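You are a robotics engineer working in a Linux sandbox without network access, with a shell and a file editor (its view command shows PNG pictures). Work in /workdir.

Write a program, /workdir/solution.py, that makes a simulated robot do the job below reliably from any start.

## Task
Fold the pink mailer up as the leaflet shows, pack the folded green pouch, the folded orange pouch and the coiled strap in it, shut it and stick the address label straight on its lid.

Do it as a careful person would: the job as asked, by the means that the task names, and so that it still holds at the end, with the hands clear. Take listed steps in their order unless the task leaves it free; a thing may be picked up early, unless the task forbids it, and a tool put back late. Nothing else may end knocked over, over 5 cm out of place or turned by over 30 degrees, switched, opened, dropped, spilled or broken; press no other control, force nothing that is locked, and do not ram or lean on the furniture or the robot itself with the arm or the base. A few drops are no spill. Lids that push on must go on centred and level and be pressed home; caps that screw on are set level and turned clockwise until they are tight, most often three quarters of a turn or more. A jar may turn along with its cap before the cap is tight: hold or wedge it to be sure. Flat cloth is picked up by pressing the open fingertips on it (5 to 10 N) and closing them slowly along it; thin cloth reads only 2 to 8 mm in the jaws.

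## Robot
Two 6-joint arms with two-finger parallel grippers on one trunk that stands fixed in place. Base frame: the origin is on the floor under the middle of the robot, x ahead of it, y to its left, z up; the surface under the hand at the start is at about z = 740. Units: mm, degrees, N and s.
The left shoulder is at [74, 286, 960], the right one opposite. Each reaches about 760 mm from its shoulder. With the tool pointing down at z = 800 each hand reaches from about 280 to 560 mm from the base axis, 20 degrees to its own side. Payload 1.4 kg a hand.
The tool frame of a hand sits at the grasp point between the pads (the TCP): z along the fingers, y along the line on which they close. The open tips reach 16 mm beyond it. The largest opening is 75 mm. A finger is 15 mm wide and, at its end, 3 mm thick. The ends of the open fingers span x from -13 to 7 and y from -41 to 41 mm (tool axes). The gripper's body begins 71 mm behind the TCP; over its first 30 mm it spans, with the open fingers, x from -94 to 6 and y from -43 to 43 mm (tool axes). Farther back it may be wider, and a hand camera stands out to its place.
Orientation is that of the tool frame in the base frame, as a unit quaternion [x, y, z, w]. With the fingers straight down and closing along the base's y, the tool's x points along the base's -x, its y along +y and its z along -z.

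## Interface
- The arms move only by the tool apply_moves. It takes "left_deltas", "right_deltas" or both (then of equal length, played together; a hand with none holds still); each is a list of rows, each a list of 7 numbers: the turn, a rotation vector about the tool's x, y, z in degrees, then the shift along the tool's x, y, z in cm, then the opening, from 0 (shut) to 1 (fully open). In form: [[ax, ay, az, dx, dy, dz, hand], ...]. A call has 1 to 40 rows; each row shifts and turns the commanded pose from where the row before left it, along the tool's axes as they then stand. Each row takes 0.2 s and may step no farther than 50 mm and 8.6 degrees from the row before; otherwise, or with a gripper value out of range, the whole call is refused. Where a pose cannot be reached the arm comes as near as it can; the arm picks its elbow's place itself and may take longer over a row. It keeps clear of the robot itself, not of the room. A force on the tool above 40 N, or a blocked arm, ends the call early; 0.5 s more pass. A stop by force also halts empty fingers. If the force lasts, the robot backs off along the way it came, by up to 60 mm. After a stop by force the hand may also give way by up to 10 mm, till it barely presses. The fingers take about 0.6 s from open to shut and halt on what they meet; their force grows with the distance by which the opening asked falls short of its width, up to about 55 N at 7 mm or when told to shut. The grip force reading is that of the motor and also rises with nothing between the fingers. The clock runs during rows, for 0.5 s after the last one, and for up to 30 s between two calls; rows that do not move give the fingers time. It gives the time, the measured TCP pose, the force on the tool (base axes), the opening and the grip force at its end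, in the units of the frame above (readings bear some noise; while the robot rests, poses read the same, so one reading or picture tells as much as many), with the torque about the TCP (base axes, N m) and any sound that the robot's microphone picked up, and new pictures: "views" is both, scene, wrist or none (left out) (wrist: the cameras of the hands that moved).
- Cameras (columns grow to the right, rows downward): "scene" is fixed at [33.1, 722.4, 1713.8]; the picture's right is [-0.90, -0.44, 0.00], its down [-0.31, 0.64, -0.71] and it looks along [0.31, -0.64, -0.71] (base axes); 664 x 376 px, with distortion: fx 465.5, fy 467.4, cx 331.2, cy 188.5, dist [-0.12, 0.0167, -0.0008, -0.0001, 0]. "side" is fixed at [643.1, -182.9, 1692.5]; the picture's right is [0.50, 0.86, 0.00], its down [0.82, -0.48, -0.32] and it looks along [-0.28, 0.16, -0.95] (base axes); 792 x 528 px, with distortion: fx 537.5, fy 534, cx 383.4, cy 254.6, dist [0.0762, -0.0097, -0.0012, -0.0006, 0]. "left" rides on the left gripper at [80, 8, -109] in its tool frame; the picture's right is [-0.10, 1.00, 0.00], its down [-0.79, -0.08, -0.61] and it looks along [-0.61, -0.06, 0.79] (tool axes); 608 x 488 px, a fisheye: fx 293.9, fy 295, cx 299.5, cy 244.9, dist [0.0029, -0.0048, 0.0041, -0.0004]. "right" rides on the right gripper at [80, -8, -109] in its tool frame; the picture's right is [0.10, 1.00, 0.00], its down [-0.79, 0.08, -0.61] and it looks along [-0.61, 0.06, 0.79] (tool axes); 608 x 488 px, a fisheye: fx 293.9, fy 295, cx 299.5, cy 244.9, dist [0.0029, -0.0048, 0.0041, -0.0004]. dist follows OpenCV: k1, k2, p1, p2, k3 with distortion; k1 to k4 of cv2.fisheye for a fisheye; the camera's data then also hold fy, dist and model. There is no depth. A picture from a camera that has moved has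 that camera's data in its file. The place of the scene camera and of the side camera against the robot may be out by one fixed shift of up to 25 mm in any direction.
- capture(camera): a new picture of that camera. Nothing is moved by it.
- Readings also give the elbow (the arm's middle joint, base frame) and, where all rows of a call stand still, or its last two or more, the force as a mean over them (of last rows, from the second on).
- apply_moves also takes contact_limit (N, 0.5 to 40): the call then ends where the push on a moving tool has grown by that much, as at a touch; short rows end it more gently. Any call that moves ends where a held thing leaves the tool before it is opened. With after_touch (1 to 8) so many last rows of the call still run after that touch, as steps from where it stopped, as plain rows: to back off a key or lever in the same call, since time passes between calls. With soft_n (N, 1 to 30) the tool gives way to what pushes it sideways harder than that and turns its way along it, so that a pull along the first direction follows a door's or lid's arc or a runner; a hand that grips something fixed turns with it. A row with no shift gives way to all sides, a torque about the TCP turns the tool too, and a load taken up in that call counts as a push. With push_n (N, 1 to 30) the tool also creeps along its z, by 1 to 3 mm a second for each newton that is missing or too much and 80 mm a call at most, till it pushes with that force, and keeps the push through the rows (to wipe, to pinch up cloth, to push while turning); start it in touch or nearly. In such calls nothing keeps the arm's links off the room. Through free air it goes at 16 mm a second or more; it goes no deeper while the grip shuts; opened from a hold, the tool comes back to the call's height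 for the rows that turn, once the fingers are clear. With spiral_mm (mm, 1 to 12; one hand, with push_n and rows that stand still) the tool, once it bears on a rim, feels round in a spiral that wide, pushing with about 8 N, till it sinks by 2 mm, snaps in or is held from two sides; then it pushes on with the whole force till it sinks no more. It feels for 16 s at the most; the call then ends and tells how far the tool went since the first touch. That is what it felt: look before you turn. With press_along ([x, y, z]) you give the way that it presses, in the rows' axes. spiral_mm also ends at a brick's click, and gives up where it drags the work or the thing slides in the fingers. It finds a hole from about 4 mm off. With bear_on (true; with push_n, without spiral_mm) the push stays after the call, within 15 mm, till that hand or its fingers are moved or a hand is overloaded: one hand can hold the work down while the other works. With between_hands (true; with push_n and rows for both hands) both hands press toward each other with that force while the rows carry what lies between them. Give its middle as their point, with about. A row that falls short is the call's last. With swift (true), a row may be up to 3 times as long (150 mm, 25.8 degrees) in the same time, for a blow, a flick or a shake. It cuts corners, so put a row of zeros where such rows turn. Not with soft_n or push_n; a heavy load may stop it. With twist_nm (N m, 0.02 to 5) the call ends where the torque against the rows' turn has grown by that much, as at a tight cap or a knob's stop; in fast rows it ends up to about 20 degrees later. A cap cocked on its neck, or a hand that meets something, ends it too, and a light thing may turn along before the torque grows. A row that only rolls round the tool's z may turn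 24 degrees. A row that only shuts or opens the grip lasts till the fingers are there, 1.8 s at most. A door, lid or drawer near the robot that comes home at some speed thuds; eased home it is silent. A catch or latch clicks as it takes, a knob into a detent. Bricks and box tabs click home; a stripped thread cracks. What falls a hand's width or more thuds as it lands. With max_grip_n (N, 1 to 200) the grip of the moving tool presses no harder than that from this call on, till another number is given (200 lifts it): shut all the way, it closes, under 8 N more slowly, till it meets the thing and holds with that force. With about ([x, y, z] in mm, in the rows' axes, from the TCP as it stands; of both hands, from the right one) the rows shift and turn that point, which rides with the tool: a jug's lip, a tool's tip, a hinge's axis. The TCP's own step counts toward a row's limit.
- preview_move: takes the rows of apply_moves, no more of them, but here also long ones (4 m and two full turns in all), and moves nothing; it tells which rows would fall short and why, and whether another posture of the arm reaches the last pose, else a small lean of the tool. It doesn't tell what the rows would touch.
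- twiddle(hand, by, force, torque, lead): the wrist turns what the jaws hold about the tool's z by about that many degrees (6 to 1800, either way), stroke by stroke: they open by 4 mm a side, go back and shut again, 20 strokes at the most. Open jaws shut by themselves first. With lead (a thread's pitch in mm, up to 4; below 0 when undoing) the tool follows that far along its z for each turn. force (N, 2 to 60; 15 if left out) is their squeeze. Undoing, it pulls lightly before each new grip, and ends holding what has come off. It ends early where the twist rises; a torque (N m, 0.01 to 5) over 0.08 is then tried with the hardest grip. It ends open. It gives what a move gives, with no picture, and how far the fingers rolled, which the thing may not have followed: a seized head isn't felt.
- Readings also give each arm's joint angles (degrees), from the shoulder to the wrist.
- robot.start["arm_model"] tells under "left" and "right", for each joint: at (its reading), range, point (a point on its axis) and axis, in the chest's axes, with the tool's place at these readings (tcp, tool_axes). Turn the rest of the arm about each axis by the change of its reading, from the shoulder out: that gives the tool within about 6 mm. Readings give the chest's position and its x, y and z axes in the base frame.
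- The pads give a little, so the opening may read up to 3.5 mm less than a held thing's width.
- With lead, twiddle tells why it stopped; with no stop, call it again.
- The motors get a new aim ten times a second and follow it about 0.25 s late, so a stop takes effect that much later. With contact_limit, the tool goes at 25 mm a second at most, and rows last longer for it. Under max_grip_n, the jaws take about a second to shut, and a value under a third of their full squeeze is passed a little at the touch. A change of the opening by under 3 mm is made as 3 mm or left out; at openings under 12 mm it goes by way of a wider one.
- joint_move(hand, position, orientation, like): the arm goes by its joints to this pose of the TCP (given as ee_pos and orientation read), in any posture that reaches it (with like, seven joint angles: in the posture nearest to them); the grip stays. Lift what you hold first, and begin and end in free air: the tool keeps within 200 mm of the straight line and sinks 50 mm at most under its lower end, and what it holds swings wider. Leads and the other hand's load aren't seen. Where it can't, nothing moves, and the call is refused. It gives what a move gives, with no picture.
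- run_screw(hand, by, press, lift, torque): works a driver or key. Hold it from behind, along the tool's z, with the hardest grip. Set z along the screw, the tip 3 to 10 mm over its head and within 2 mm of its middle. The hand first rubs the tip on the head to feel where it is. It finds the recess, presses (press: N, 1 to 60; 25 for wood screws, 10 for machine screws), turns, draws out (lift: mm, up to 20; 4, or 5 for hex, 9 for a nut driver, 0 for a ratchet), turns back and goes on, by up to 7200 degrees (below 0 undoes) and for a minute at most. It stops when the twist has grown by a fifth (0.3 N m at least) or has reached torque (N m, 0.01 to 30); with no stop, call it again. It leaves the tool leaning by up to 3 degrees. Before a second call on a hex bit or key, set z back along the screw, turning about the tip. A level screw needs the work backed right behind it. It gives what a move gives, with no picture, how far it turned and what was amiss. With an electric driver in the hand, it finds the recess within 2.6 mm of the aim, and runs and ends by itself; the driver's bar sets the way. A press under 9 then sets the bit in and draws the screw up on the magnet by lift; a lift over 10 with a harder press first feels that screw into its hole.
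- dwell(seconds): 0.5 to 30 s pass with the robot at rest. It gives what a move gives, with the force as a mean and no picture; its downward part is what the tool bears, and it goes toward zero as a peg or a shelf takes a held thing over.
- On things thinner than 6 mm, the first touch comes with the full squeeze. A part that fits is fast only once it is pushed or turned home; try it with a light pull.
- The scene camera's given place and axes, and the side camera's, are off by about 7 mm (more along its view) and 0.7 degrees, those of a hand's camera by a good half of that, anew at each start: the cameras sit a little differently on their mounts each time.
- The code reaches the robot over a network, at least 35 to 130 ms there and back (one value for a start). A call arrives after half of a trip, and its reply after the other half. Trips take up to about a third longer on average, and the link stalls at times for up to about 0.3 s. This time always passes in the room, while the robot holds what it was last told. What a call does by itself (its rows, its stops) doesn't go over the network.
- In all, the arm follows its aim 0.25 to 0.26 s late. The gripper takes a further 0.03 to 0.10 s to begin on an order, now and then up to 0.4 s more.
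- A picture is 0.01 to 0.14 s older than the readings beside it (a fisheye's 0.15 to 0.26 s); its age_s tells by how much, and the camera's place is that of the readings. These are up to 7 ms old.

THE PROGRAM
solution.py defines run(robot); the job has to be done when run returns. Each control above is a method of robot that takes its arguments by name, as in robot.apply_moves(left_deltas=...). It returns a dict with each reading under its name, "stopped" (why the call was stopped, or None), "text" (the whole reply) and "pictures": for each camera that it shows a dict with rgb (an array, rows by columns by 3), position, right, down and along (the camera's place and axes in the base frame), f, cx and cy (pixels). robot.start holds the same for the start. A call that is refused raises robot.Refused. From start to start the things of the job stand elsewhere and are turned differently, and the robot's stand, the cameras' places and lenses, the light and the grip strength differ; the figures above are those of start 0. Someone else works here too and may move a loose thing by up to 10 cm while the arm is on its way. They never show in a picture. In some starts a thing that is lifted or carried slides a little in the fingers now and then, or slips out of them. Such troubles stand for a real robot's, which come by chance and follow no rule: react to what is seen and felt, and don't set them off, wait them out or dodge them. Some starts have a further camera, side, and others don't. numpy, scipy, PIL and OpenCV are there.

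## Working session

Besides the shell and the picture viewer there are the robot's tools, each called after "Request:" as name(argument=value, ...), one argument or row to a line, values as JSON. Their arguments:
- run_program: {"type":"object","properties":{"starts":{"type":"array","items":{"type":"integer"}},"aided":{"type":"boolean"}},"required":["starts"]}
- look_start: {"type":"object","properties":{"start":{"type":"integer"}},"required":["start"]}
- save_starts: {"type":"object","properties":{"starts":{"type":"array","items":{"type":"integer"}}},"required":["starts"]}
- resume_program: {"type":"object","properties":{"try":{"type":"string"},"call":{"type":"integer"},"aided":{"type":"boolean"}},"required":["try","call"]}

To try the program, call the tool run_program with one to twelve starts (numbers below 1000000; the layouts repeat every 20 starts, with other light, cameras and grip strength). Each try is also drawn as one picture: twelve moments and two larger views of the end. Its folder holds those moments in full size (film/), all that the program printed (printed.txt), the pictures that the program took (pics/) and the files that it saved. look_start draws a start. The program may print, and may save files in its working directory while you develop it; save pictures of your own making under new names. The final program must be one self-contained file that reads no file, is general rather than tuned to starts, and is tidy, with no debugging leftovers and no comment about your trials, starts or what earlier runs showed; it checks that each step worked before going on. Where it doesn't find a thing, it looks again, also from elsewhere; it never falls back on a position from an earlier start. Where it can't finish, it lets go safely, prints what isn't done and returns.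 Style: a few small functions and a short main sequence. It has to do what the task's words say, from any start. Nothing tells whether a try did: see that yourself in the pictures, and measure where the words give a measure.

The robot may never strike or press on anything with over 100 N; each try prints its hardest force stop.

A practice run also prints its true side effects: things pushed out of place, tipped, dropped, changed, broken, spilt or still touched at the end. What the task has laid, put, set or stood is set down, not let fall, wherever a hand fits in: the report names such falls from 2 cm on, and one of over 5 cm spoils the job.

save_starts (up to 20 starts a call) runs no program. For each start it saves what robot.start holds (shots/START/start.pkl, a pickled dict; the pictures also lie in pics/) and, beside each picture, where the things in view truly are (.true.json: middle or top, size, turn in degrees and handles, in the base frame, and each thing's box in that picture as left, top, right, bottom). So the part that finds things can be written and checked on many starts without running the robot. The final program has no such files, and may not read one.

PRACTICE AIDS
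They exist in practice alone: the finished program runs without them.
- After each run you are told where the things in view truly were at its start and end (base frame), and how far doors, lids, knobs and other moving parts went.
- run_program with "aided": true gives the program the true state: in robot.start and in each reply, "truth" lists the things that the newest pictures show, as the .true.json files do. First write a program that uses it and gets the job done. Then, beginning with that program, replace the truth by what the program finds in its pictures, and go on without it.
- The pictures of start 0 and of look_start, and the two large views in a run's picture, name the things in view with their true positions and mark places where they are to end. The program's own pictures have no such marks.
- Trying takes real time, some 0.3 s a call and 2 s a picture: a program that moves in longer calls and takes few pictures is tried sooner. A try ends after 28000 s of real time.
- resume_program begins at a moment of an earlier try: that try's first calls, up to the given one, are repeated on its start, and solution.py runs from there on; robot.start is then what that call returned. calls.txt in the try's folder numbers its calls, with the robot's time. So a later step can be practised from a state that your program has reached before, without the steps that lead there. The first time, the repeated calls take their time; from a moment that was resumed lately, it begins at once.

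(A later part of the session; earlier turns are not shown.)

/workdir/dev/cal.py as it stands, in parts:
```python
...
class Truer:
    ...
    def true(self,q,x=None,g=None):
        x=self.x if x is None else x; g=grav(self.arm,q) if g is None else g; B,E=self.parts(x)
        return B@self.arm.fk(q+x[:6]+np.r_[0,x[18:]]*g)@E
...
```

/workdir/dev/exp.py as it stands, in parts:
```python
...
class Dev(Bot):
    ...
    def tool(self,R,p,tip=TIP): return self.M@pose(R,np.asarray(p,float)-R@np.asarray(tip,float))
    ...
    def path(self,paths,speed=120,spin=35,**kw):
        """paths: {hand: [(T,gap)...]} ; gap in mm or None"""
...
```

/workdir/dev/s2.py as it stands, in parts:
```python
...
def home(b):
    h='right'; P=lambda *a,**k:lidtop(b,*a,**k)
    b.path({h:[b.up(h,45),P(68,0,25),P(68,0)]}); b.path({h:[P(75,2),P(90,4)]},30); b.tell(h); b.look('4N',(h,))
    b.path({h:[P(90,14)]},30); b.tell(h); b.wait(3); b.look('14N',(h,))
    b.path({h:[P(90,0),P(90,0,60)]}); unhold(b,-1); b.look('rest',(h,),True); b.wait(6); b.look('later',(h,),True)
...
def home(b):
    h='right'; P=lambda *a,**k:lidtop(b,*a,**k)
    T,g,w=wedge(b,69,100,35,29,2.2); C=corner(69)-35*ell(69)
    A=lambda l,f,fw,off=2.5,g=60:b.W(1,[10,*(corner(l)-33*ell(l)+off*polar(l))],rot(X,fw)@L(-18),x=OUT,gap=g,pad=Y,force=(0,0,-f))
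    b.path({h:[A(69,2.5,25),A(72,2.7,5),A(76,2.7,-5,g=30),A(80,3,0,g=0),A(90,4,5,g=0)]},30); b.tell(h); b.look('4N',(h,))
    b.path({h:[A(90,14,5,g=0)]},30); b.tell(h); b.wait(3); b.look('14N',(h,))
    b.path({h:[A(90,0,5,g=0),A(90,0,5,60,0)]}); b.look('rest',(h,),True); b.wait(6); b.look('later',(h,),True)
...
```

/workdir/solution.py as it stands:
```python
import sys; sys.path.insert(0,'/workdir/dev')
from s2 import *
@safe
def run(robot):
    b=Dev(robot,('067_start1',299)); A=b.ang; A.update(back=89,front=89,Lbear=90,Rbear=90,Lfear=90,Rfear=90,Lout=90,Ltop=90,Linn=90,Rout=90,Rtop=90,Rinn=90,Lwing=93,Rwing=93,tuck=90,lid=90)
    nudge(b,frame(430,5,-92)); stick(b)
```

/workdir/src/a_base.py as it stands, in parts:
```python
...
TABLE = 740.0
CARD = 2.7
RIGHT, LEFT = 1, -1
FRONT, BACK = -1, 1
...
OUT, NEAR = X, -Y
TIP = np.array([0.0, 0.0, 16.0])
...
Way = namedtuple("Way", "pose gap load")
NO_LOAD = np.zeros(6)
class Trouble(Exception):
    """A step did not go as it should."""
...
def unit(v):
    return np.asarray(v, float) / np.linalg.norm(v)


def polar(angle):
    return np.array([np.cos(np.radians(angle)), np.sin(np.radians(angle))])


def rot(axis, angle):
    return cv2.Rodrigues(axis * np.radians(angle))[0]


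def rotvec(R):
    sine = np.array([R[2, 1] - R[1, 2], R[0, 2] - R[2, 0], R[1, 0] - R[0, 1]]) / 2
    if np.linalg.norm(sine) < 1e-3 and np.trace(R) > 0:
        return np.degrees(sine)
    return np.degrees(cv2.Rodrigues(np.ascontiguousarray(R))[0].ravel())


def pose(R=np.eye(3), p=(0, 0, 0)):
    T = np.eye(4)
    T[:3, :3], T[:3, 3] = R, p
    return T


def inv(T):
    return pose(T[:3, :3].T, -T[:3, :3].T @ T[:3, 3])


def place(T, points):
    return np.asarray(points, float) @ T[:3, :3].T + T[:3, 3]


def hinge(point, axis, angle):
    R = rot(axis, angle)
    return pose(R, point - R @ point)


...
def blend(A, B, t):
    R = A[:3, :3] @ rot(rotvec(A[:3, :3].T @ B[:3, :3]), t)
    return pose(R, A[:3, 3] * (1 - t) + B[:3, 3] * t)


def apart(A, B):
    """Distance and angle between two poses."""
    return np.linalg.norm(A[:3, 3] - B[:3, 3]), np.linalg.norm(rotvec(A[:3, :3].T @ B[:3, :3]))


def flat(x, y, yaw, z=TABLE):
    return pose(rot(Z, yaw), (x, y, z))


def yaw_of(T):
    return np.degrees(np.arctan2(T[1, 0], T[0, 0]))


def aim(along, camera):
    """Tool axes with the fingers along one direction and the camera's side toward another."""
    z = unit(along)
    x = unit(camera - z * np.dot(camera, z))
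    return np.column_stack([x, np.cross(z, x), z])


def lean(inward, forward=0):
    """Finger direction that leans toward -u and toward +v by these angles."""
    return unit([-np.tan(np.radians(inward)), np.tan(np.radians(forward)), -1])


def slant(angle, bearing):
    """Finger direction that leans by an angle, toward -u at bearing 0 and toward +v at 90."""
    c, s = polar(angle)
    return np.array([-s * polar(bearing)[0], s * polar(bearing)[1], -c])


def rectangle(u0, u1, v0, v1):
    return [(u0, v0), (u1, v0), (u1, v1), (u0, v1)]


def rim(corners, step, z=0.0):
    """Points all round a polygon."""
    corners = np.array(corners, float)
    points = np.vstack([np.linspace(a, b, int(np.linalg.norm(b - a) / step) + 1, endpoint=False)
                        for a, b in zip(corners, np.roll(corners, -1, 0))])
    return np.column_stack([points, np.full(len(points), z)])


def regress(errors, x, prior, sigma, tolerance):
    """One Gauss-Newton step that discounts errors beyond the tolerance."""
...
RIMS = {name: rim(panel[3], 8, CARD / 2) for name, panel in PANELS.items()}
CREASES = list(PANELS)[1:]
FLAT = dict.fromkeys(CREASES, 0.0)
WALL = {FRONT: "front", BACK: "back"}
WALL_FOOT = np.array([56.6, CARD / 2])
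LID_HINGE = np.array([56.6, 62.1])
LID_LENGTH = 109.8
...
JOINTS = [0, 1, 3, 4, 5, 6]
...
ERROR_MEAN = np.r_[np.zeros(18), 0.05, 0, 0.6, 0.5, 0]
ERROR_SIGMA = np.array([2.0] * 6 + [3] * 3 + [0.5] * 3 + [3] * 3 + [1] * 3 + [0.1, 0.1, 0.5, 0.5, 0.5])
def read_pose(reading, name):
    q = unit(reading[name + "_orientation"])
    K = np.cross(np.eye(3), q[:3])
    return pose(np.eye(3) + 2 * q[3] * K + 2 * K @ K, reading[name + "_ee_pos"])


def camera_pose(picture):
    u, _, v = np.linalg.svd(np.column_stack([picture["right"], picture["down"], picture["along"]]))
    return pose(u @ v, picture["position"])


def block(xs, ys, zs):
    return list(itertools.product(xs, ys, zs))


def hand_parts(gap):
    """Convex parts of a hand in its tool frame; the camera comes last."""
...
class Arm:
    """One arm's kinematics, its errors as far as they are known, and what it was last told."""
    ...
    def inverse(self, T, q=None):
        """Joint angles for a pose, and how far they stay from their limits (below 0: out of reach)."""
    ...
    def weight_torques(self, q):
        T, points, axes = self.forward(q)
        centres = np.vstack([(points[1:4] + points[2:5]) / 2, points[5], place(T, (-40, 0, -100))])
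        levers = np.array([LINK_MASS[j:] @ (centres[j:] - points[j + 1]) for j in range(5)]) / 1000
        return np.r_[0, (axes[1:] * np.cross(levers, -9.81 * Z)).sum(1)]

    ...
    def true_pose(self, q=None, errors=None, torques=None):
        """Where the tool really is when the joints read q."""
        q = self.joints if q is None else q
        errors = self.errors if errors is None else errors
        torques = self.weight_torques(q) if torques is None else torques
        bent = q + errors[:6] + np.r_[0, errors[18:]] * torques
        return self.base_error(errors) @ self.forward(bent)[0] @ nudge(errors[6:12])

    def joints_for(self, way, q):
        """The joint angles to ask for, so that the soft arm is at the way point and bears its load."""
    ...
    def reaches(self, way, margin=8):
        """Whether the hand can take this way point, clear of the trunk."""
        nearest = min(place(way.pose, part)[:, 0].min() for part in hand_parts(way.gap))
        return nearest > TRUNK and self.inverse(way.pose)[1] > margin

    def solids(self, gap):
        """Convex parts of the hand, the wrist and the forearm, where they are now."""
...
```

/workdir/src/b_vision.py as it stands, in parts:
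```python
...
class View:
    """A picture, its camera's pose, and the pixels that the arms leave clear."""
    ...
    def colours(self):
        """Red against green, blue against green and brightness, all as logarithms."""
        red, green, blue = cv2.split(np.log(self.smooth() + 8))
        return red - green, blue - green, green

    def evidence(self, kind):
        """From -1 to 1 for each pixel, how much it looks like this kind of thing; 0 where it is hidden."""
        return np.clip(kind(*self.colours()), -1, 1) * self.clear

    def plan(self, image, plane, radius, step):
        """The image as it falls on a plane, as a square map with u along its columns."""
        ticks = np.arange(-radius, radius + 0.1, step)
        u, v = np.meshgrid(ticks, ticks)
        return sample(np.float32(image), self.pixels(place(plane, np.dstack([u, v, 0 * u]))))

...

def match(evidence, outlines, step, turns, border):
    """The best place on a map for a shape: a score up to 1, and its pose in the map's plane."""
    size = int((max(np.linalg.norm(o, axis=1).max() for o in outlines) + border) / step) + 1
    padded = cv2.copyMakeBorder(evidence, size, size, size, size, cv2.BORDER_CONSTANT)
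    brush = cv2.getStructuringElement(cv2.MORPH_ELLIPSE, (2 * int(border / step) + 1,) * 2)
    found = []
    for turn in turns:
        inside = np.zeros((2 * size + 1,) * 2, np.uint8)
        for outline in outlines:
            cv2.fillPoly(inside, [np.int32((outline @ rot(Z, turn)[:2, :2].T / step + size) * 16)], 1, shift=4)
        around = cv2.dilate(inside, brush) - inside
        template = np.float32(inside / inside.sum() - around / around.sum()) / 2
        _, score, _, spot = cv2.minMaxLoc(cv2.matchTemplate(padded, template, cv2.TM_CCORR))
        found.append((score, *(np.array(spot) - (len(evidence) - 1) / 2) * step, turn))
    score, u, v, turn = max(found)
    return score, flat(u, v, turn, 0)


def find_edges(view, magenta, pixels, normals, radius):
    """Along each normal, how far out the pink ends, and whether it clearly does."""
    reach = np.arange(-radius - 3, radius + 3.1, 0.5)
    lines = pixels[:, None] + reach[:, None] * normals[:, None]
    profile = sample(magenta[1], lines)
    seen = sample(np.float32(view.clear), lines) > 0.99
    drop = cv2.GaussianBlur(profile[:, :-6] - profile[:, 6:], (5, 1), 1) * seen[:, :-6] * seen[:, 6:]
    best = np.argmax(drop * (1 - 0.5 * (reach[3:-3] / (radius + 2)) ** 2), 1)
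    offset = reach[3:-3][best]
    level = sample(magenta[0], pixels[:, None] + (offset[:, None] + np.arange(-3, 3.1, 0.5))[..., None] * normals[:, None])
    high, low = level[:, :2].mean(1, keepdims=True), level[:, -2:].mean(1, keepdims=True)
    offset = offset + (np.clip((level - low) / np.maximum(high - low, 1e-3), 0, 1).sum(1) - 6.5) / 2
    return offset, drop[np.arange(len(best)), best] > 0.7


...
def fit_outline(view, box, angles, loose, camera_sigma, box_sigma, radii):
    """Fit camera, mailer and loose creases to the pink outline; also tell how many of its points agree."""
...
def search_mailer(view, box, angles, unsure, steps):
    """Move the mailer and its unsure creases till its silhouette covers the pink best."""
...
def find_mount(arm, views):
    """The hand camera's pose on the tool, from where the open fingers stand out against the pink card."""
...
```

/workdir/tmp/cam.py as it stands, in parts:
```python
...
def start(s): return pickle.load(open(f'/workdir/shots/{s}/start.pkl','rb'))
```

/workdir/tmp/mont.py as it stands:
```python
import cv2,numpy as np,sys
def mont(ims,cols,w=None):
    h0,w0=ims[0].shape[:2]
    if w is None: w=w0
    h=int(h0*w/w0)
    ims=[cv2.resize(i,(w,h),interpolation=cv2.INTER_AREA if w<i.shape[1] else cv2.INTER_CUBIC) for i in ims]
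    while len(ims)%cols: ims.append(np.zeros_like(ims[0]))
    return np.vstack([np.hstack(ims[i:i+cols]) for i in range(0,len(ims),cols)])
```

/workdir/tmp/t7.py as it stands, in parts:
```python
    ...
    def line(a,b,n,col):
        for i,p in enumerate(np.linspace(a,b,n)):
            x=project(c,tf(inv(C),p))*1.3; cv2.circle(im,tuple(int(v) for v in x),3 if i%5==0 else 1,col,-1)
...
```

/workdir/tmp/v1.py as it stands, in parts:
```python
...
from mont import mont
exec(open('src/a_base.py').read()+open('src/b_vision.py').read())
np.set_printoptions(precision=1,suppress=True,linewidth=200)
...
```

View /workdir/tmp/o.png

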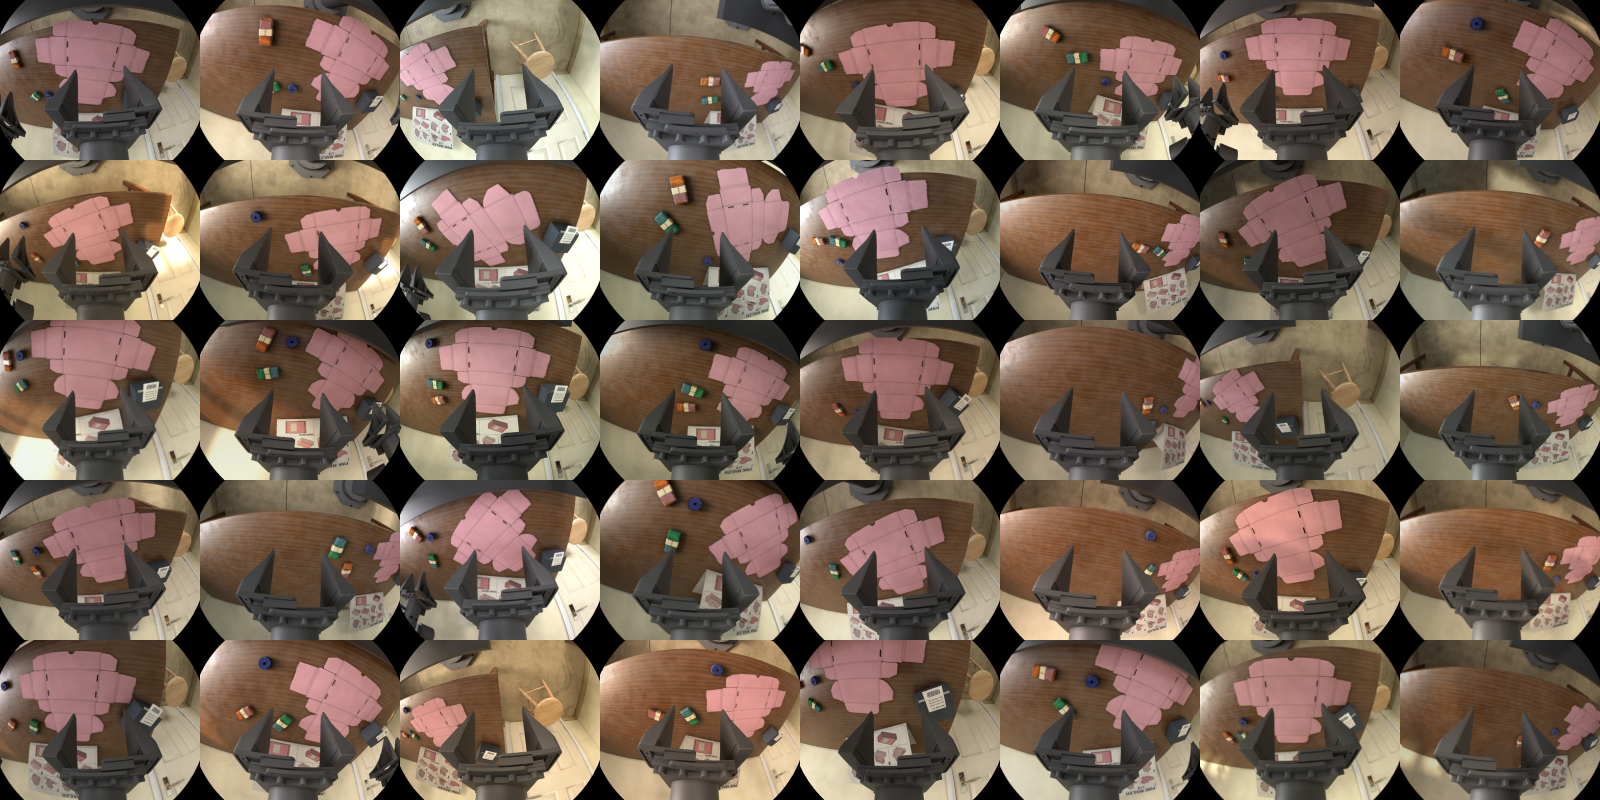

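```bash
cd /workdir; cat > tmp/v3.py <<'E'
import sys; sys.path.insert(0,'/workdir/tmp')
from v1 import *
import json
def load(S):
    st=pickle.load(open(f'/workdir/shots/{S}/start.pkl','rb')); T={}
    for f in glob.glob(f'/workdir/shots/{S}/pics/*.true.json'):
        d=json.load(open(f)); d=d if isinstance(d,list) else d.get('things',d)
        T.update({t['name']:t for t in d})
    return st,T
def startviews(st):
    A={a.name:a for a in(Arm(st,1),Arm(st,-1))}; V={}
    for cam,p in st['pictures'].items():
        sol=[]
        for h,a in A.items(): s=a.solids(75); sol+=s[2:-2] if h==cam else s
        V[cam]=View(p,camera_pose(p),sol)
    return V
if __name__=='__main__':
  ims=[]
  for S in (0,2,3,5,8,9,13,16,17,18):
    st,T=load(S); V=startviews(st); v=V['right']; r,b,l=v.colours(); row=[]
    for n in('folded green pouch','folded orange pouch','coiled strap'):
        t=T[n]; P=flat(*t['centre'][:2],t['yaw'],755)
        row.append(v.plan(v.picture['rgb'][...,::-1],P,66,1))
        R,B,L=(v.plan(x,P,66,1) for x in(r,b,l))
        g=lambda x:np.dstack([np.clip(x,0,1)*255]*3)
        if 'orange' in n: row+=[g((R-B)/1.6),g((R+B+.3)/.8),g((L-3)/2.5)]; print(S,'wood',*[round(float(np.median(x[:20])),2) for x in(R,B,L)],'| halves',*[[round(float(np.median(x[52:80,s])),2) for x in(R,B,L)] for s in(slice(25,48),slice(61,72),slice(85,108))])
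        elif 'green' in n: row+=[g(.5-R)]
        else: row+=[g(.3+B)]
    ims.append(np.hstack(row))
  cv2.imwrite('tmp/o.png',np.uint8(np.vstack(ims)))
E
python tmp/v3.py
```

```text
0 wood 0.32 -0.32 4.23 | halves [0.6, -0.67, 4.64] [0.11, -0.22, 5.36] [0.41, -0.03, 4.69]
2 wood 0.2 -0.18 4.74 | halves [0.42, -0.46, 4.67] [0.38, -0.09, 4.71] [0.21, -0.17, 4.81]
3 wood 0.31 -0.31 4.33 | halves [0.31, -0.28, 4.34] [0.33, -0.32, 4.28] [0.34, -0.32, 4.26]
5 wood 0.22 -0.21 4.65 | halves [0.35, -0.33, 4.69] [0.47, -0.54, 4.61] [0.26, -0.08, 4.79]
8 wood 0.28 -0.29 3.98 | halves [0.61, -0.74, 4.37] [0.12, -0.25, 5.1] [0.42, -0.08, 4.32]
9 wood 0.31 -0.39 4.26 | halves [0.54, -0.66, 4.44] [0.37, -0.44, 4.63] [0.38, -0.17, 4.56]
13 wood 0.21 -0.17 4.69 | halves [0.56, -0.67, 4.7] [0.08, -0.22, 5.39] [0.38, -0.04, 4.7]
16 wood 0.21 -0.19 4.45 | halves [0.57, -0.53, 4.49] [0.12, -0.24, 5.35] [0.43, -0.12, 4.53]
17 wood 0.42 -0.42 4.37 | halves [0.1, -0.09, 4.43] [0.14, -0.29, 5.38] [0.47, -0.14, 4.73]
18 wood 0.31 -0.3 4.42 | halves [0.56, -0.54, 4.5] [0.1, -0.21, 5.25] [0.42, -0.09, 4.54]
```

View /workdir/tmp/o.png

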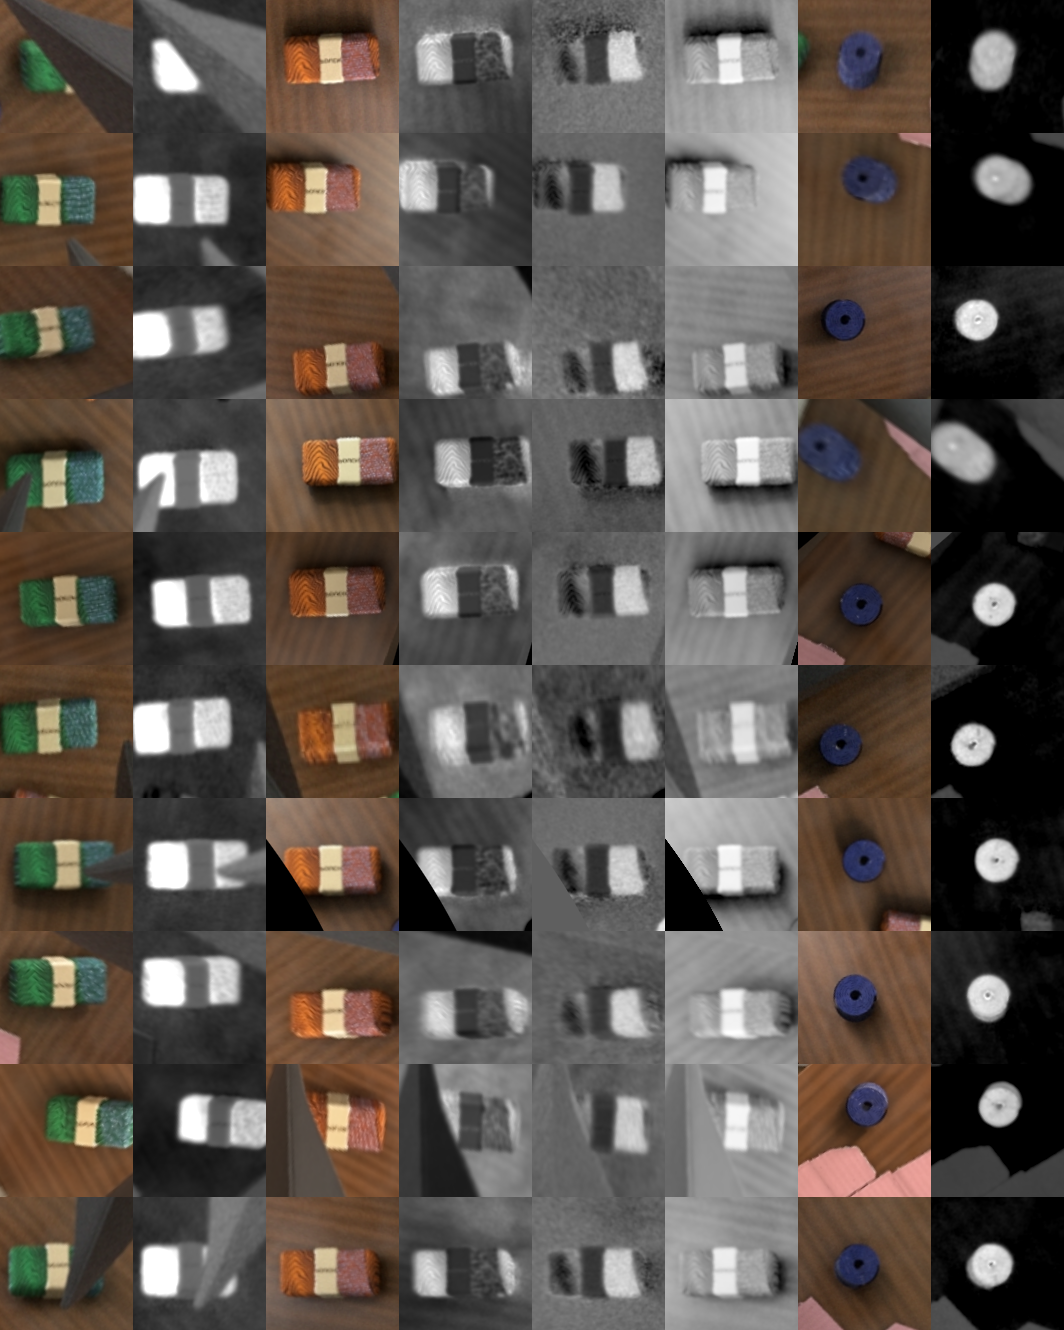

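```bash
cd /workdir; cat tmp/p3.py; python tmp/p3.py 2>&1 | cut -c1-200 | head -30; cat tmp/p4.py | head -30
```

```text
import sys,json; sys.path.insert(0,'/workdir/dev')
from plan import *
from s2 import frame
o=Off()
def test(s,M,p,pitch,x):
    w=o.W(s,p,[0,*polar(-pitch)],x=x,gap=20,M=M); best=None
    for q0 in (None,[0,30,90,0,90,90],[0,30,90,0,90,-90]):
        q,m=o.arm[HAND[s]].ik(w[0],q0)
        if best is None or m>best[1]: best=(q,m)
    q,m=best; H=arm_parts(o.arm[HAND[s]],q,w[0],20)
    return f"{m:4.0f}/{min(V[:,0].min() for k,V in H.items() if k!='fore'):3.0f}",q
for s in range(20):
    d=json.load(open(sorted(glob.glob(f'shots/{s}/pics/*side.true.json'))[0])); d=d if isinstance(d,list) else d.get('things',d)
    t=[t for t in d if t['name']=='address label'][0]; M=frame(*t['centre'][:2],t['yaw'])
    print(s,t['centre'][:2],t['yaw'],' | '.join(' '.join(test(-1,M,[0,-28,75],p,x)[0] for p in(10,20,30,40)) for x in((1,0,0),(-1,0,0))))
for G in((400,10,-90),(440,10,-90),(440,60,-105),(440,60,-120),(480,60,-105)):
    M=frame(*G); print(G,' | '.join(' '.join(test(-1,M,[-19,-28,68],p,x)[0] for p in(10,20,30,40)) for x in((1,0,0),(-1,0,0))),test(-1,M,[-19,-28,68],25,(1,0,0))[1],test(-1,M,[-19,-28,68],25,(-1,0,0))[1])
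0 [503.0, 215.0] -86.0  -10/264   13/266   31/275   37/291 |  -23/258    1/259   20/269   18/285
1 [617.0, 230.0] -74.0   18/393   39/395   50/404   54/420 |    6/370   17/371   13/380   10/396
2 [563.0, 319.0] -85.0   -7/325   14/327   34/336   35/352 |   -9/318   12/319   30/329   30/344
3 [636.0, 461.0] -56.0   21/427   40/429   45/435   48/445 |   12/404   20/404   17/412   15/424
4 [580.0, 397.0] -115.0    9/336    7/337   -0/346   -5/360 |   26/372   36/373   43/380   50/391
5 [398.0, 289.0] -101.0  -71/151  -48/152   -4/162    2/177 |  -51/167  -21/169    3/178    9/194
6 [532.0, 389.0] -86.0  -15/293    7/295   27/305   27/319 |  -10/287   12/289   33/298   39/315
7 [565.0, 396.0] -108.0   -0/318   13/319    7/328    3/343 |   16/344   39/346   48/355   55/371
8 [428.0, 273.0] -83.0  -36/192   -8/193   10/203   16/219 |  -55/182  -29/183    3/193    8/208
9 [409.0, 485.0] -86.0  -36/170   -8/172   10/182    7/198 |  -11/164   18/168   25/178   31/194
10 [445.0, 348.0] -122.0  -12/205   -6/207  -13/216  -16/231 |   18/236   26/238   34/244   44/254
11 [625.0, 338.0] -78.0    9/396   28/397   37/407   39/422 |    4/378   23/379   25/389   25/403
12 [516.0, 321.0] -85.0  -18/278    4/280   26/289   32/305 |  -20/271    2/272   24/282   30/297
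13 [467.0, 376.0] -89.0  -36/225  -11/227   13/237   19/252 |  -24/224    1/226   19/235   25/251
14 [676.0, 428.0] -87.0   17/436   26/438   25/448   24/463 |   21/432   34/433   37/443   39/459
15 [617.0, 423.0] -97.0    7/371   20/372   16/381   14/397 |   17/381   37/383   46/392   50/408
16 [471.0, 352.0] -121.0   -9/230   -2/232   -9/240  -13/255 |   18/262   28/264   36/270   45/280
17 [642.0, 353.0] -117.0   16/400   11/401    5/409    0/424 |   31/433   42/435   47/442   54/452
18 [400.0, 443.0] -69.0  -51/187  -25/188    4/197   10/211 |  -48/156  -21/159    6/168   11/181
19 [516.0, 347.0] -54.0    9/308   34/310   45/316   51/325 |  -11/284   10/285    4/293    1/305
(400, 10, -90)   21/158   27/162   36/174   45/191 |    5/158   -5/161  -12/172  -16/188 [ 67.4  42.6 118.3 -20.5 146.8 -44.6] [ 60.9  35.  140.7 -42.  142.4 127.1]
(440, 10, -90)   26/198   31/201   39/212   47/229 |    5/198    2/201   -6/211  -11/227 [ 62.1  45.  114.9 -25.  143.2 -51.5] [ 54.7  37.7 136.3 -45.1 137.7 120.8]
(440, 60, -105)   -6/190   18/193   35/203   41/218 |  -21/212    2/214   16/223   13/238 [ 54.7  38.  141.6 -58.3 125.4 -70.7] [ 39.6  37.  153.3 -73.2 112.1 100.9]
(440, 60, -120)  -20/196    3/198   25/206   31/219 |  -24/221   -2/223   22/230   28/240 [ 47.5  37.6 151.3 -72.9 105.8 -82.4] [ 28.4  37.8 154.2 -77.1  88.5  89.3]
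(480, 60, -105)   -1/230   20/232   41/242   47/257 |  -13/252    8/254   18/263   16/278 [ 49.1  40.2 135.7 -56.5 120.5 -74.1] [ 34.6  38.4 145.8 -68.  107.7  98.5]
import sys,json; sys.path.insert(0,'/workdir/dev')
from plan import *
from s2 import frame,D
for s in range(0):
    st=pickle.load(open(f'shots/{s}/start.pkl','rb')); d=json.load(open(f'shots/{s}/pics/000_side.true.json')); d=d if isinstance(d,list) else d['things']
    print(s,st['chest position'],[t['centre'][2] for t in d if t['name'] in('pink mailer','address label')],st['left_ee_pos'],st['right_ee_pos'],st['pictures']['scene']['position'])
A=dict(back=90,front=90,Lbear=90,Rbear=90,Lfear=90,Rfear=90,Lout=90,Ltop=90,Linn=90,Rout=90,Rtop=90,Rinn=90)
res=[]
for name,us,gap in(('pouch',(-25,),52),('strap',(48,),49)):
  res=[]
  for u in us:
   for v in(-6,-2,2,6):
    for az in ((0,8) if name=='pouch' else (0,10)):
     for ln in(0,10,20,30):
      for tilt in(0,4,8,12):
        worst=99;why=None
        for y in(-100,40):
          o=Off(410,y); R=rot(Z,-az)@rot(X,tilt)@rot(Y,ln)
          for dz in(0,30,60,90):
            w=o.W(1,[u,v,13+dz],R@-Z,x=R@X,gap=gap); H,q,m=o.parts('right',w); H={k:tf(inv(o.M),V) for k,V in H.items()}
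            g={k:x for k,x in gaps(H,A,skip=('base','Lbear','Rbear','Lfear','Rfear','Lout','Linn','Ltop','Lwing')).items() if k[1]!='table' or k[0]=='cam'}; k=min(g,key=g.get)
            if min(g[k],m)<worst: worst=min(g[k],m); why=k if g[k]<m else 'ik'
            if worst<2: break
          if worst<2: break
        res.append((round(worst),u,v,az,ln,tilt,why))
  for r in sorted(res,key=lambda r:-r[0])[:12]: print(name,r)
```

```bash
cd /workdir/src && python - <<'E'
s=open('b_vision.py').read()
a=s.index('def match('); b=s.index('def find_edges')
s=s[:a]+'''def paper(red, blue, light):
    return np.minimum((light - 4.75) / 0.25, (0.17 - red - blue) / 0.07)


def cream(red, blue, light):
    return np.minimum((light - 4.8) / 0.3, (-0.08 - blue) / 0.08)


def wood(red, blue, light):
    return np.minimum(np.minimum(red - 0.13, 0.15 - red - blue), -0.08 - blue) / 0.04


def green(red, blue, light):
    return np.minimum(-0.1 - red, 0.3 - blue) / 0.12


def orange(red, blue, light):
    return (red - blue - 0.95) / 0.3


def navy(red, blue, light):
    return (blue - 0.25) / 0.1


def slate(red, blue, light):
    return np.minimum(0.08 - red, 4.75 - light) / 0.1


# A thing's look: its patches as colour and polygons, their height, and the turns that differ.
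Look = namedtuple("Look", "patches height turns")
ENDS = rectangle(-48, -12, -23, 23), rectangle(12, 48, -23, 23)
BAND = rectangle(-11, 11, -24, 24)
LOOKS = {
    "mailer": Look([(pink, [panel[3] for panel in PANELS.values()])], CARD, 360),
    "green pouch": Look([(green, ENDS[:1]), (cream, [BAND]), (green, ENDS[1:])], 14, 180),
    "orange pouch": Look([(orange, ENDS[:1]), (cream, [BAND]), (pink, ENDS[1:])], 14, 360),
    "strap": Look([(navy, [[20 * polar(a) for a in range(0, 360, 20)]])], 12, 1),
    "label": Look([(paper, [rectangle(-30, 30, -40, 40)]), (slate, [rectangle(-58, 58, 42, 100)])], 75, 360),
}


def find(name, views, plane, radius, step, turns=None, patches=None):
    """The best place for a thing on a plane: a score up to 1 and its pose."""
    patches = LOOKS[name].patches[:patches]
    level = plane @ pose(p=(0, 0, LOOKS[name].height))
    size = int(max(np.linalg.norm(o, axis=1).max() for _, outlines in patches for o in outlines) / step) + 6
    reach = (int(radius / step) + size) * step
    seen = np.maximum(sum(view.plan(view.clear, level, reach, step) for view in views), 1)
    maps = {kind: sum(view.plan(view.evidence(kind), level, reach, step) for view in views) / seen for kind in dict(patches)}
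    found = []
    for turn in np.arange(0, LOOKS[name].turns, 6) if turns is None else turns:
        scores = 0
        for kind, outlines in patches:
            inside = np.zeros((2 * size + 1,) * 2, np.uint8)
            for outline in outlines:
                cv2.fillPoly(inside, [np.int32((np.array(outline) @ rot(Z, turn)[:2, :2].T / step + size) * 16)], 1, shift=4)
            around = cv2.dilate(inside, cv2.getStructuringElement(cv2.MORPH_ELLIPSE, (9, 9))) - inside
            template = np.float32(inside / inside.sum() - around / around.sum()) / (2 * len(patches))
            scores = scores + cv2.matchTemplate(maps[kind], template, cv2.TM_CCORR)
        _, score, _, spot = cv2.minMaxLoc(scores)
        found.append((score, *(np.array(spot) - int(radius / step)) * step, turn))
    score, u, v, turn = max(found)
    return score, plane @ flat(u, v, turn, 0)


def find_exactly(name, views, plane, radius):
    score, rough = find(name, views, plane, radius, 3 if radius < 200 else 4)
    turns = np.arange(-7, 7.1, 1) if LOOKS[name].turns > 1 else [0]
    return score, find(name, views, rough, 8, 1, turns, 1 if name == "label" else None)[1]


'''+s[b:]
open('b_vision.py','w').write(s)
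E
cd /workdir; cat > tmp/v4.py <<'E'
import sys; sys.path.insert(0,'/workdir/tmp')
from v3 import *
N={'mailer':'pink mailer','green pouch':'folded green pouch','orange pouch':'folded orange pouch','strap':'coiled strap','label':'address label'}
for S in range(20):
    st,T=load(S); V=startviews(st); out=f'{S:2d}'; t0=time.time()
    for n,tn in N.items():
        t=T.get(tn)
        if not t: continue
        M=flat(*t['centre'][:2],t['yaw'])
        if n=='mailer': sc,P=find(n,[v for k,v in V.items() if k!='side'],flat(380,0,0),300,8)
        else: sc,P=find_exactly(n,[V['side']],flat(450,-250 if n!='label' else 350,0),300)
        D=inv(M)@P; out+=f' | {n[:3]} {sc:.2f} {D[0,3]:4.0f}{D[1,3]:4.0f}{yaw_of(D):5.0f}'
        if n!='mailer':
            v=V['right' if n!='label' else 'left']; sc,P=find_exactly(n,[v],M,130); D=inv(M)@P; out+=f' w {sc:.2f} {np.hypot(*D[:2,3]):3.0f}'
    print(out,round(time.time()-t0,1))
E
python tmp/v4.py
```

```text
 0 | mai 0.78    2   2   -1 | gre 0.79    5   0  180 w 0.20  32 | ora 0.34   -6   6    1 w 0.68   7 | str 0.87   -6  -3  -83 w 0.75  16 | lab 0.72   10   0   -0 w 0.18 158 0.8
 1 | mai 0.66   26 -23    1 | gre 0.69   -5  10 -180 w 0.68  50 | ora 0.42    2 -12    2 w 0.51  40 | str 0.88   -7  10   96 w 0.13  56 | lab 0.81    0   9    1 w 0.14 121 0.8
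 2 | mai 0.80  -18   3   -3 | gre 0.78    2  -3  178 w 0.77  17 | ora 0.68    2  -3   -0 w 0.68  20 | str 0.85    4   5 -172 w 0.76  23 | lab 0.75   12  -2   -1 w 0.20  94 0.8
 3 | mai 0.80   -1  -7    2 | gre 0.79    0   8   -1 w 0.70  17 | ora 0.32  335-243   -8 w 0.68  36 | str 0.23  -59 144   82 w 0.88  24 | lab 0.80   -3  -3    1 w 0.18 123 0.8
 4 | mai 0.73   -1  -3   -2 | gre 0.73   -3  -7   -1 w 0.19  22 | ora 0.66   -2  -2   -0 w 0.12  59 | str 0.80    1   4  122 w 0.89  20 | lab 0.57   12   7    1 w 0.15  84 0.8
 5 | mai 0.72   -6  30    2 | gre 0.17   73-130 -113 w 0.63  22 | ora 0.44   -2   4   -1 w 0.66  17 | str 0.87    1   2 -158 w 0.65  29 | lab 0.76    5  -5    1 w 0.57  22 0.8
 6 | mai 0.87   11  -8    1 | gre 0.78   10  -3  179 w 0.66  15 | ora 0.63   -8   7    1 w 0.23 126 | str 0.85  -10   5  -63 w 0.12 109 | lab 0.47   10  -3  -11 w 0.21 139 0.8
 7 | mai 0.73  -12 -14   -1 | gre 0.74    8  -2    0 w 0.13 103 | ora 0.62    8  -3    3 w 0.51  24 | str 0.83    1   7  -79 w 0.12 131 | lab 0.82    3  -5   -0 w 0.24  31 0.8
 8 | mai 0.69   -7   4   -2 | gre 0.22   17 149   54 w 0.82   3 | ora 0.64    9   6   -0 w 0.70   7 | str 0.87   -7 -10   46 w 0.91   7 | lab 0.19  264 286   88 w 0.54  14 0.8
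 9 | mai 0.76   -1 -10   -2 | gre 0.60    9  -1 -180 w 0.83  19 | ora 0.68   -9   3   -1 w 0.67  12 | str 0.83    5  -4   65 w 0.88  29 | lab 0.80    7  -2    1 w 0.62  26 0.8
10 | mai 0.77    7   4   -4 | gre 0.78    5  -8   -0 w 0.12  41 | ora 0.71   -9  -5    1 w 0.57   7 | str 0.84   -8   7  100 w 0.68  29 | lab 0.71   -3   8   -0 w 0.38  17 0.8
11 | mai 0.79   -7 -11   -1 | gre 0.77  -18  -2  179 w 0.12 166 | ora 0.61   10 -14   -1 w 0.47  15 | str 0.84    0 -16  118 w 0.28 134 | lab 0.83   -4 -14   -0 w 0.41  28 0.8
12 | mai 0.69   -0 -10   -2 | gre 0.72  -10 -16   -1 w 0.72   8 | ora 0.68   11   9   -1 w 0.29  14 | str 0.83  -18  -3  155 w 0.72  27 | lab 0.71    0  15    1 w 0.36  38 0.8
13 | mai 0.74   -6  -0    1 | gre 0.31    3  -8 -176 w 0.59   1 | ora 0.33  481  73  134 w 0.62   5 | str 0.23 -112  -4  165 w 0.89   4 | lab 0.79   10   4    1 w 0.48  47 0.8
14 | mai 0.78   17  -0   -0 | gre 0.74    1   4   -1 w 0.42  20 | ora 0.72   -2   6    1 w 0.16 149 | str 0.78    0   1 -137 w 0.78  13 | lab 0.66    6  -0   -0 w 0.15 154 0.8
15 | mai 0.74   -9  10   -0 | gre 0.71  -15  -5    0 w 0.12 101 | ora 0.64    5  14   -0 w 0.56  39 | str 0.78  -14  11 -105 w 0.33  81 | lab 0.51   25   2   -2 w 0.17  68 0.8
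16 | mai 0.88    9   4    1 | gre 0.24   77-161  159 w 0.67  15 | ora 0.65    0   2    1 w 0.67  16 | str 0.24   17 174  -19 w 0.90   9 | lab 0.28 -184 171 -149 w 0.35  13 0.8
17 | mai 0.78   -2   4   -1 | gre 0.75    1   4  179 w 0.72  21 | ora 0.44    2   7    2 w 0.40  12 | str 0.85    6  -2   45 w 0.85  24 | lab 0.73    7   2    0 w 0.20 156 0.8
18 | mai 0.65    9  16   -2 | gre 0.79   -3  -6    0 w 0.51   9 | ora 0.65   -6  -3   -1 w 0.69  11 | str 0.21  124 -41  -30 w 0.89   6 | lab 0.26  205 115 -166 w 0.54  17 0.8
19 | mai 0.78    8   2    3 | gre 0.74    7   1  180 w 0.12 100 | ora 0.68   -2  -5    0 w 0.14 139 | str 0.82   -7  -4  -62 w 0.67  26 | lab 0.75    9  -8   -0 w 0.30  26 0.8
```

```bash
cd /workdir/src && cat > c_job.py <<'E'

# ---------------------------------------------------------------- moving and looking

def wrench(T, force, point=TIP):
    """A force at a point of the hand, as force and torque about the tool."""
    return np.r_[force, np.cross(T[:3, :3] @ point / 1000, force)]


def unloaded(way):
    return way._replace(load=NO_LOAD)


def raised(way, height):
    return way._replace(pose=pose(p=height * Z) @ way.pose, load=NO_LOAD)


def withdrawn(way, distance):
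    return way._replace(pose=way.pose @ pose(p=-distance * Z), load=NO_LOAD)


class Job:
    """The robot, and all that is known about the things on the table."""

    def __init__(self, robot):
        self.robot, self.reading = robot, robot.start
        self.arms = {s: Arm(robot.start, s) for s in (RIGHT, LEFT)}
        self.box, self.angles, self.fixed = None, dict(FLAT), set()
        self.sightings, self.views, self.things = [], [], {}
        self.done, self.clicks = set(), 0
        self.table = self.stations = None

    def call(self, control, **arguments):
        try:
            reply = getattr(self.robot, control)(**arguments)
        except self.robot.Refused as refusal:
            raise Trouble(f"{control} was refused: {refusal}")
        self.reading = {**self.reading, **reply}
        self.clicks += sum(line.count("click") for line in reply["text"].split("\n") if line.startswith("heard"))
        for arm in self.arms.values():
            rough = np.array(self.reading[arm.name + "_joint angles"])[JOINTS]
            arm.joints = arm.inverse(read_pose(self.reading, arm.name), rough)[0]
        return reply

    def gap(self, s):
        return self.reading[self.arms[s].name + "_finger_gap"]

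    def tip(self, s):
        """Where the fingertips are in the mailer's frame, mirrored for the left hand."""
        return place(inv(self.box) @ self.arms[s].true_pose(), TIP) * (s, 1, 1)

    def way(self, s, point, along, camera=NEAR, gap=0, force=(0, 0, 0), pad=None, depth=0, share=1, frame=None):
        """A way point with the fingertips at a point; with pad, the one fingertip on that side."""
        frame, mirror = self.box if frame is None else frame, np.array([s, 1.0, 1.0])
        R, tip = aim(mirror * along, mirror * camera), TIP - depth * Z
        if pad is not None:
            tip = tip + Y * gap / 2 * np.sign(R[:, 1] @ (mirror * pad))
        T = frame @ pose(R, mirror * point - R @ tip)
        return Way(T, gap, wrench(T, frame[:3, :3] @ (mirror * force), tip * (1, share, 1)))

    def move(self, routes, speed=150, spin=38, **options):
        """Take one or both hands through their way points."""
        aims, joints = [], {s: self.arms[s].joints for s in routes}
        for ways in zip(*routes.values()):
            legs = {s: (self.arms[s].goal, way) for s, way in zip(routes, ways)}
            count = int(np.ceil(max(max(*np.divide(apart(a.pose, b.pose), (speed / 5, spin / 5)),
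                                        np.linalg.norm(b.load[:3] - a.load[:3]) / 3, 0.5) for a, b in legs.values()) - 1e-6))
            for t in np.arange(1, count + 1) / count:
                aims.append({})
                for s, (a, b) in legs.items():
                    arm = self.arms[s]
                    arm.goal = Way(blend(a.pose, b.pose, t), a.gap + (b.gap - a.gap) * t, a.load + (b.load - a.load) * t)
                    joints[s] = arm.joints_for(arm.goal, joints[s])
                    inside = np.clip(joints[s], arm.limits[:, 0] + 1.5, arm.limits[:, 1] - 1.5)
                    aims[-1][s] = arm.forward(inside)[0], arm.goal.gap
        self.play(aims, options)

    def bridge(self, aims):
        """Put aims in between wherever one row cannot get from one to the next."""
        last, rows = {s: arm.command for s, arm in self.arms.items()}, []
        for aimed in aims:
            count = int(max(np.divide(apart(last[s], T), (48, 8.4)).max() for s, (T, _) in aimed.items())) + 1
            rows += [{s: (blend(last[s], T, k / count), gap) for s, (T, gap) in aimed.items()} for k in range(1, count + 1)]
            last.update({s: T for s, (T, _) in aimed.items()})
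        return rows

    def play(self, aims, options):
        """Send the aims as rows; go on after a harmless stop or a row that fell short."""
        hitches = 0
        while aims:
            aims, rows = self.bridge(aims), {}
            for aimed in aims[:40]:
                for s, (T, gap) in aimed.items():
                    arm = self.arms[s]
                    step, arm.command, arm.gap = inv(arm.command) @ T, T, gap
                    row = [*rotvec(step[:3, :3]), *step[:3, 3] / 10, np.clip(gap / 75, 0, 1)]
                    rows.setdefault(arm.name + "_deltas", []).append([float(x) for x in row])
            reply = self.call("apply_moves", **rows, **options)
            fault = re.search(r"(?:stopped in|out of reach[^\n]*?) row (\d+)", reply["text"])
            if not fault and not reply["stopped"]:
                aims = aims[40:]
                continue
            wanted = {s: (arm.command, arm.gap) for s, arm in self.arms.items()}
            for s, arm in self.arms.items():
                if reply["stopped"] or s in aims[0]:
                    self.take_bearings(arm, not reply["stopped"])
            hitches += 1
            if not fault or hitches > 6 or reply["stopped"] and "left the tool" not in reply["stopped"]:
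                raise Trouble(reply["stopped"] or "a pose is out of reach")
            row = int(fault.group(1)) - 1 if reply["stopped"] else int(fault.group(1)) + hitches - 1
            aims = [{**wanted, **aimed} if reply["stopped"] else aimed for aimed in aims[row:] or aims[-1:] * (hitches < 2)]

    def take_bearings(self, arm, tell_robot):
        """Make the measured pose the commanded one."""
        arm.command = read_pose(self.reading, arm.name)
        if tell_robot:
            self.call("joint_move", hand=arm.name, position=list(self.reading[arm.name + "_ee_pos"]),
                      orientation=list(self.reading[arm.name + "_orientation"]),
                      like=list(self.reading[arm.name + "_joint angles"]))

    def go(self, s, *ways, **options):
        self.move({s: ways}, **options)

    def travel(self, s, way, **options):
        """Go to a way point in free air, turning the way that the joints can follow."""
        arm = self.arms[s]
        start, end = arm.inverse(arm.goal.pose, arm.joints)[0], arm.inverse(way.pose)[0]
        between = [pose(arm.forward(start + (end - start) * t)[0][:3, :3], blend(arm.goal.pose, way.pose, t)[:3, 3])
                   for t in ((1 / 3, 2 / 3) if apart(arm.goal.pose, way.pose)[1] > 60 else ())]
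        self.go(s, *[Way(T, way.gap, NO_LOAD) for T in between], way, speed=220, spin=41, **options)

    def push(self, s, ways, speed=50, share=1.0, spin=35):
        """Move one hand while the other, which holds the mailer down, takes up the sideways push."""
        holder = self.arms[-s].goal

        def counter(way):
            side = -share * way.load[:2]
            side = side * min(1, 6 / (np.linalg.norm(side) + 1e-6))
            return holder._replace(load=wrench(holder.pose, np.r_[side, holder.load[2]]))

        self.move({s: ways, -s: [counter(way) for way in ways]}, speed, spin)

    def wait(self, seconds, s=RIGHT):
        self.go(s, *[self.arms[s].goal] * int(seconds * 5))

    def view(self, s):
        """A picture from a hand's camera, once the arm has come to rest."""
        self.wait(0.2, s)
        arm, other = self.arms[s], self.arms[-s]
        picture = self.call("capture", camera=arm.name)["pictures"][arm.name]
        return View(picture, arm.true_pose() @ arm.camera, arm.solids(self.gap(s))[2:-2] + other.solids(self.gap(-s)))

    def fixed_views(self):
        solids = [part for s, arm in self.arms.items() for part in arm.solids(self.gap(s))]
        pictures = [self.call("capture", camera=name)["pictures"][name]
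                    for name in ("scene", "side") if name in self.robot.start["pictures"]]
        return [View(picture, camera_pose(picture), solids) for picture in pictures]

    def rest_way(self, s):
        """Beside the mailer, out of the other hand's way, with the camera on it."""
        x, y = self.box[:2, 3]
        v = max(min(0, 310 - x), -70)
        along = slant(35, np.degrees(np.arctan2(20 - v, 170)))
        return self.way(s, (175, v, 140), along, -along * (1, 1, 0), frame=flat(x, y, -90))

    def rest(self, s):
        way = self.rest_way(s)
        distance, angle = apart(self.arms[s].goal.pose, way.pose)
        if distance > 25 or angle > 10:
            self.travel(s, way, max_grip_n=200)

    def look(self, s, unsure=None):
        """From the hand's place of rest, measure where the mailer is and how far its creases are folded."""
        unsure = unsure or {}
        wider = {n: (a - 30, a + 30) for n, a in self.angles.items() if a and n not in self.fixed}
        for side, steps, swing in ((s, ((8, 2), (3, 1)), unsure), (s, ((28, 4), (12, 1), (5, 1)), {**wider, **unsure}),
                                   (-s, ((28, 4), (12, 1), (5, 1)), {**wider, **unsure})):
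            if side != s and self.arms[side].goal.load.any():
                break
            self.rest(side)
            view = self.view(side)
            box, angles = search_mailer(view, self.box, self.angles, swing, steps)
            loose = [n for n in CREASES if (angles[n] or n in swing) and n not in self.fixed]
            _, box, angles, count, share = fit_outline(view, box, angles, loose, (1.0, 0.25), 20.0, (10, 6, 4, 3))
            if count > 50 and share > 0.6:
                self.box, self.angles = box, angles
                return
        raise Trouble("the mailer is not seen clearly")

    def let_go(self):
        """Unload both hands, free what they pinch and draw them back from the work."""
        for s, arm in self.arms.items():
            self.take_bearings(arm, False)
            arm.goal = Way(arm.true_pose(), arm.gap, NO_LOAD)
        for s, arm in sorted(self.arms.items(), key=lambda item: -item[1].goal.pose[2, 3]):
            try:
                self.take_bearings(arm, True)
            except Trouble:
                pass
            if self.box is None or apart(arm.goal.pose, self.rest_way(s).pose)[0] < 30:
                continue
            loose = arm.goal._replace(gap=min(75, self.gap(s) + 12) if self.gap(s) > 1.5 else 0)
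            self.go(s, loose, loose, loose, withdrawn(loose, 50), speed=60, max_grip_n=200)
            u, v, z = self.tip(s)
            self.go(s, raised(arm.goal, max(0, 125 - z)), speed=80)
            if v > 35 and u < 190:
                self.go(s, arm.goal._replace(pose=pose(p=s * (190 - u) * self.box[:3, 0]) @ arm.goal.pose), speed=80)
            self.rest(s)


def until(job, what, done, step, *arguments, tries=3):
    """Do a step till it has worked; after trouble, let go and look anew."""
    for _ in range(tries):
        if done():
            return
        try:
            step(job, *arguments)
        except Trouble as trouble:
            print(f"{what}: {trouble}")
            job.let_go()
            job.look(RIGHT, {n: (a - 60, a + 60) for n, a in job.angles.items() if a and n not in job.fixed})
    if not done():
        raise Trouble(f"could not {what}")


# ---------------------------------------------------------------- getting to know the table

def park(job, s):
    job.travel(s, job.way(s, (400, 0, 210), -Z, gap=75, frame=flat(310, 0, -90)))


def viewpoints(job, s, count):
    """Varied way points from which the camera sees the flat blank behind the open fingers."""
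    arm, random, ways = job.arms[s], np.random.default_rng(len(job.sightings)), []
    sight = unit(TIP - arm.mount[:3, 3])
    for roll in np.linspace(95, -25, count):
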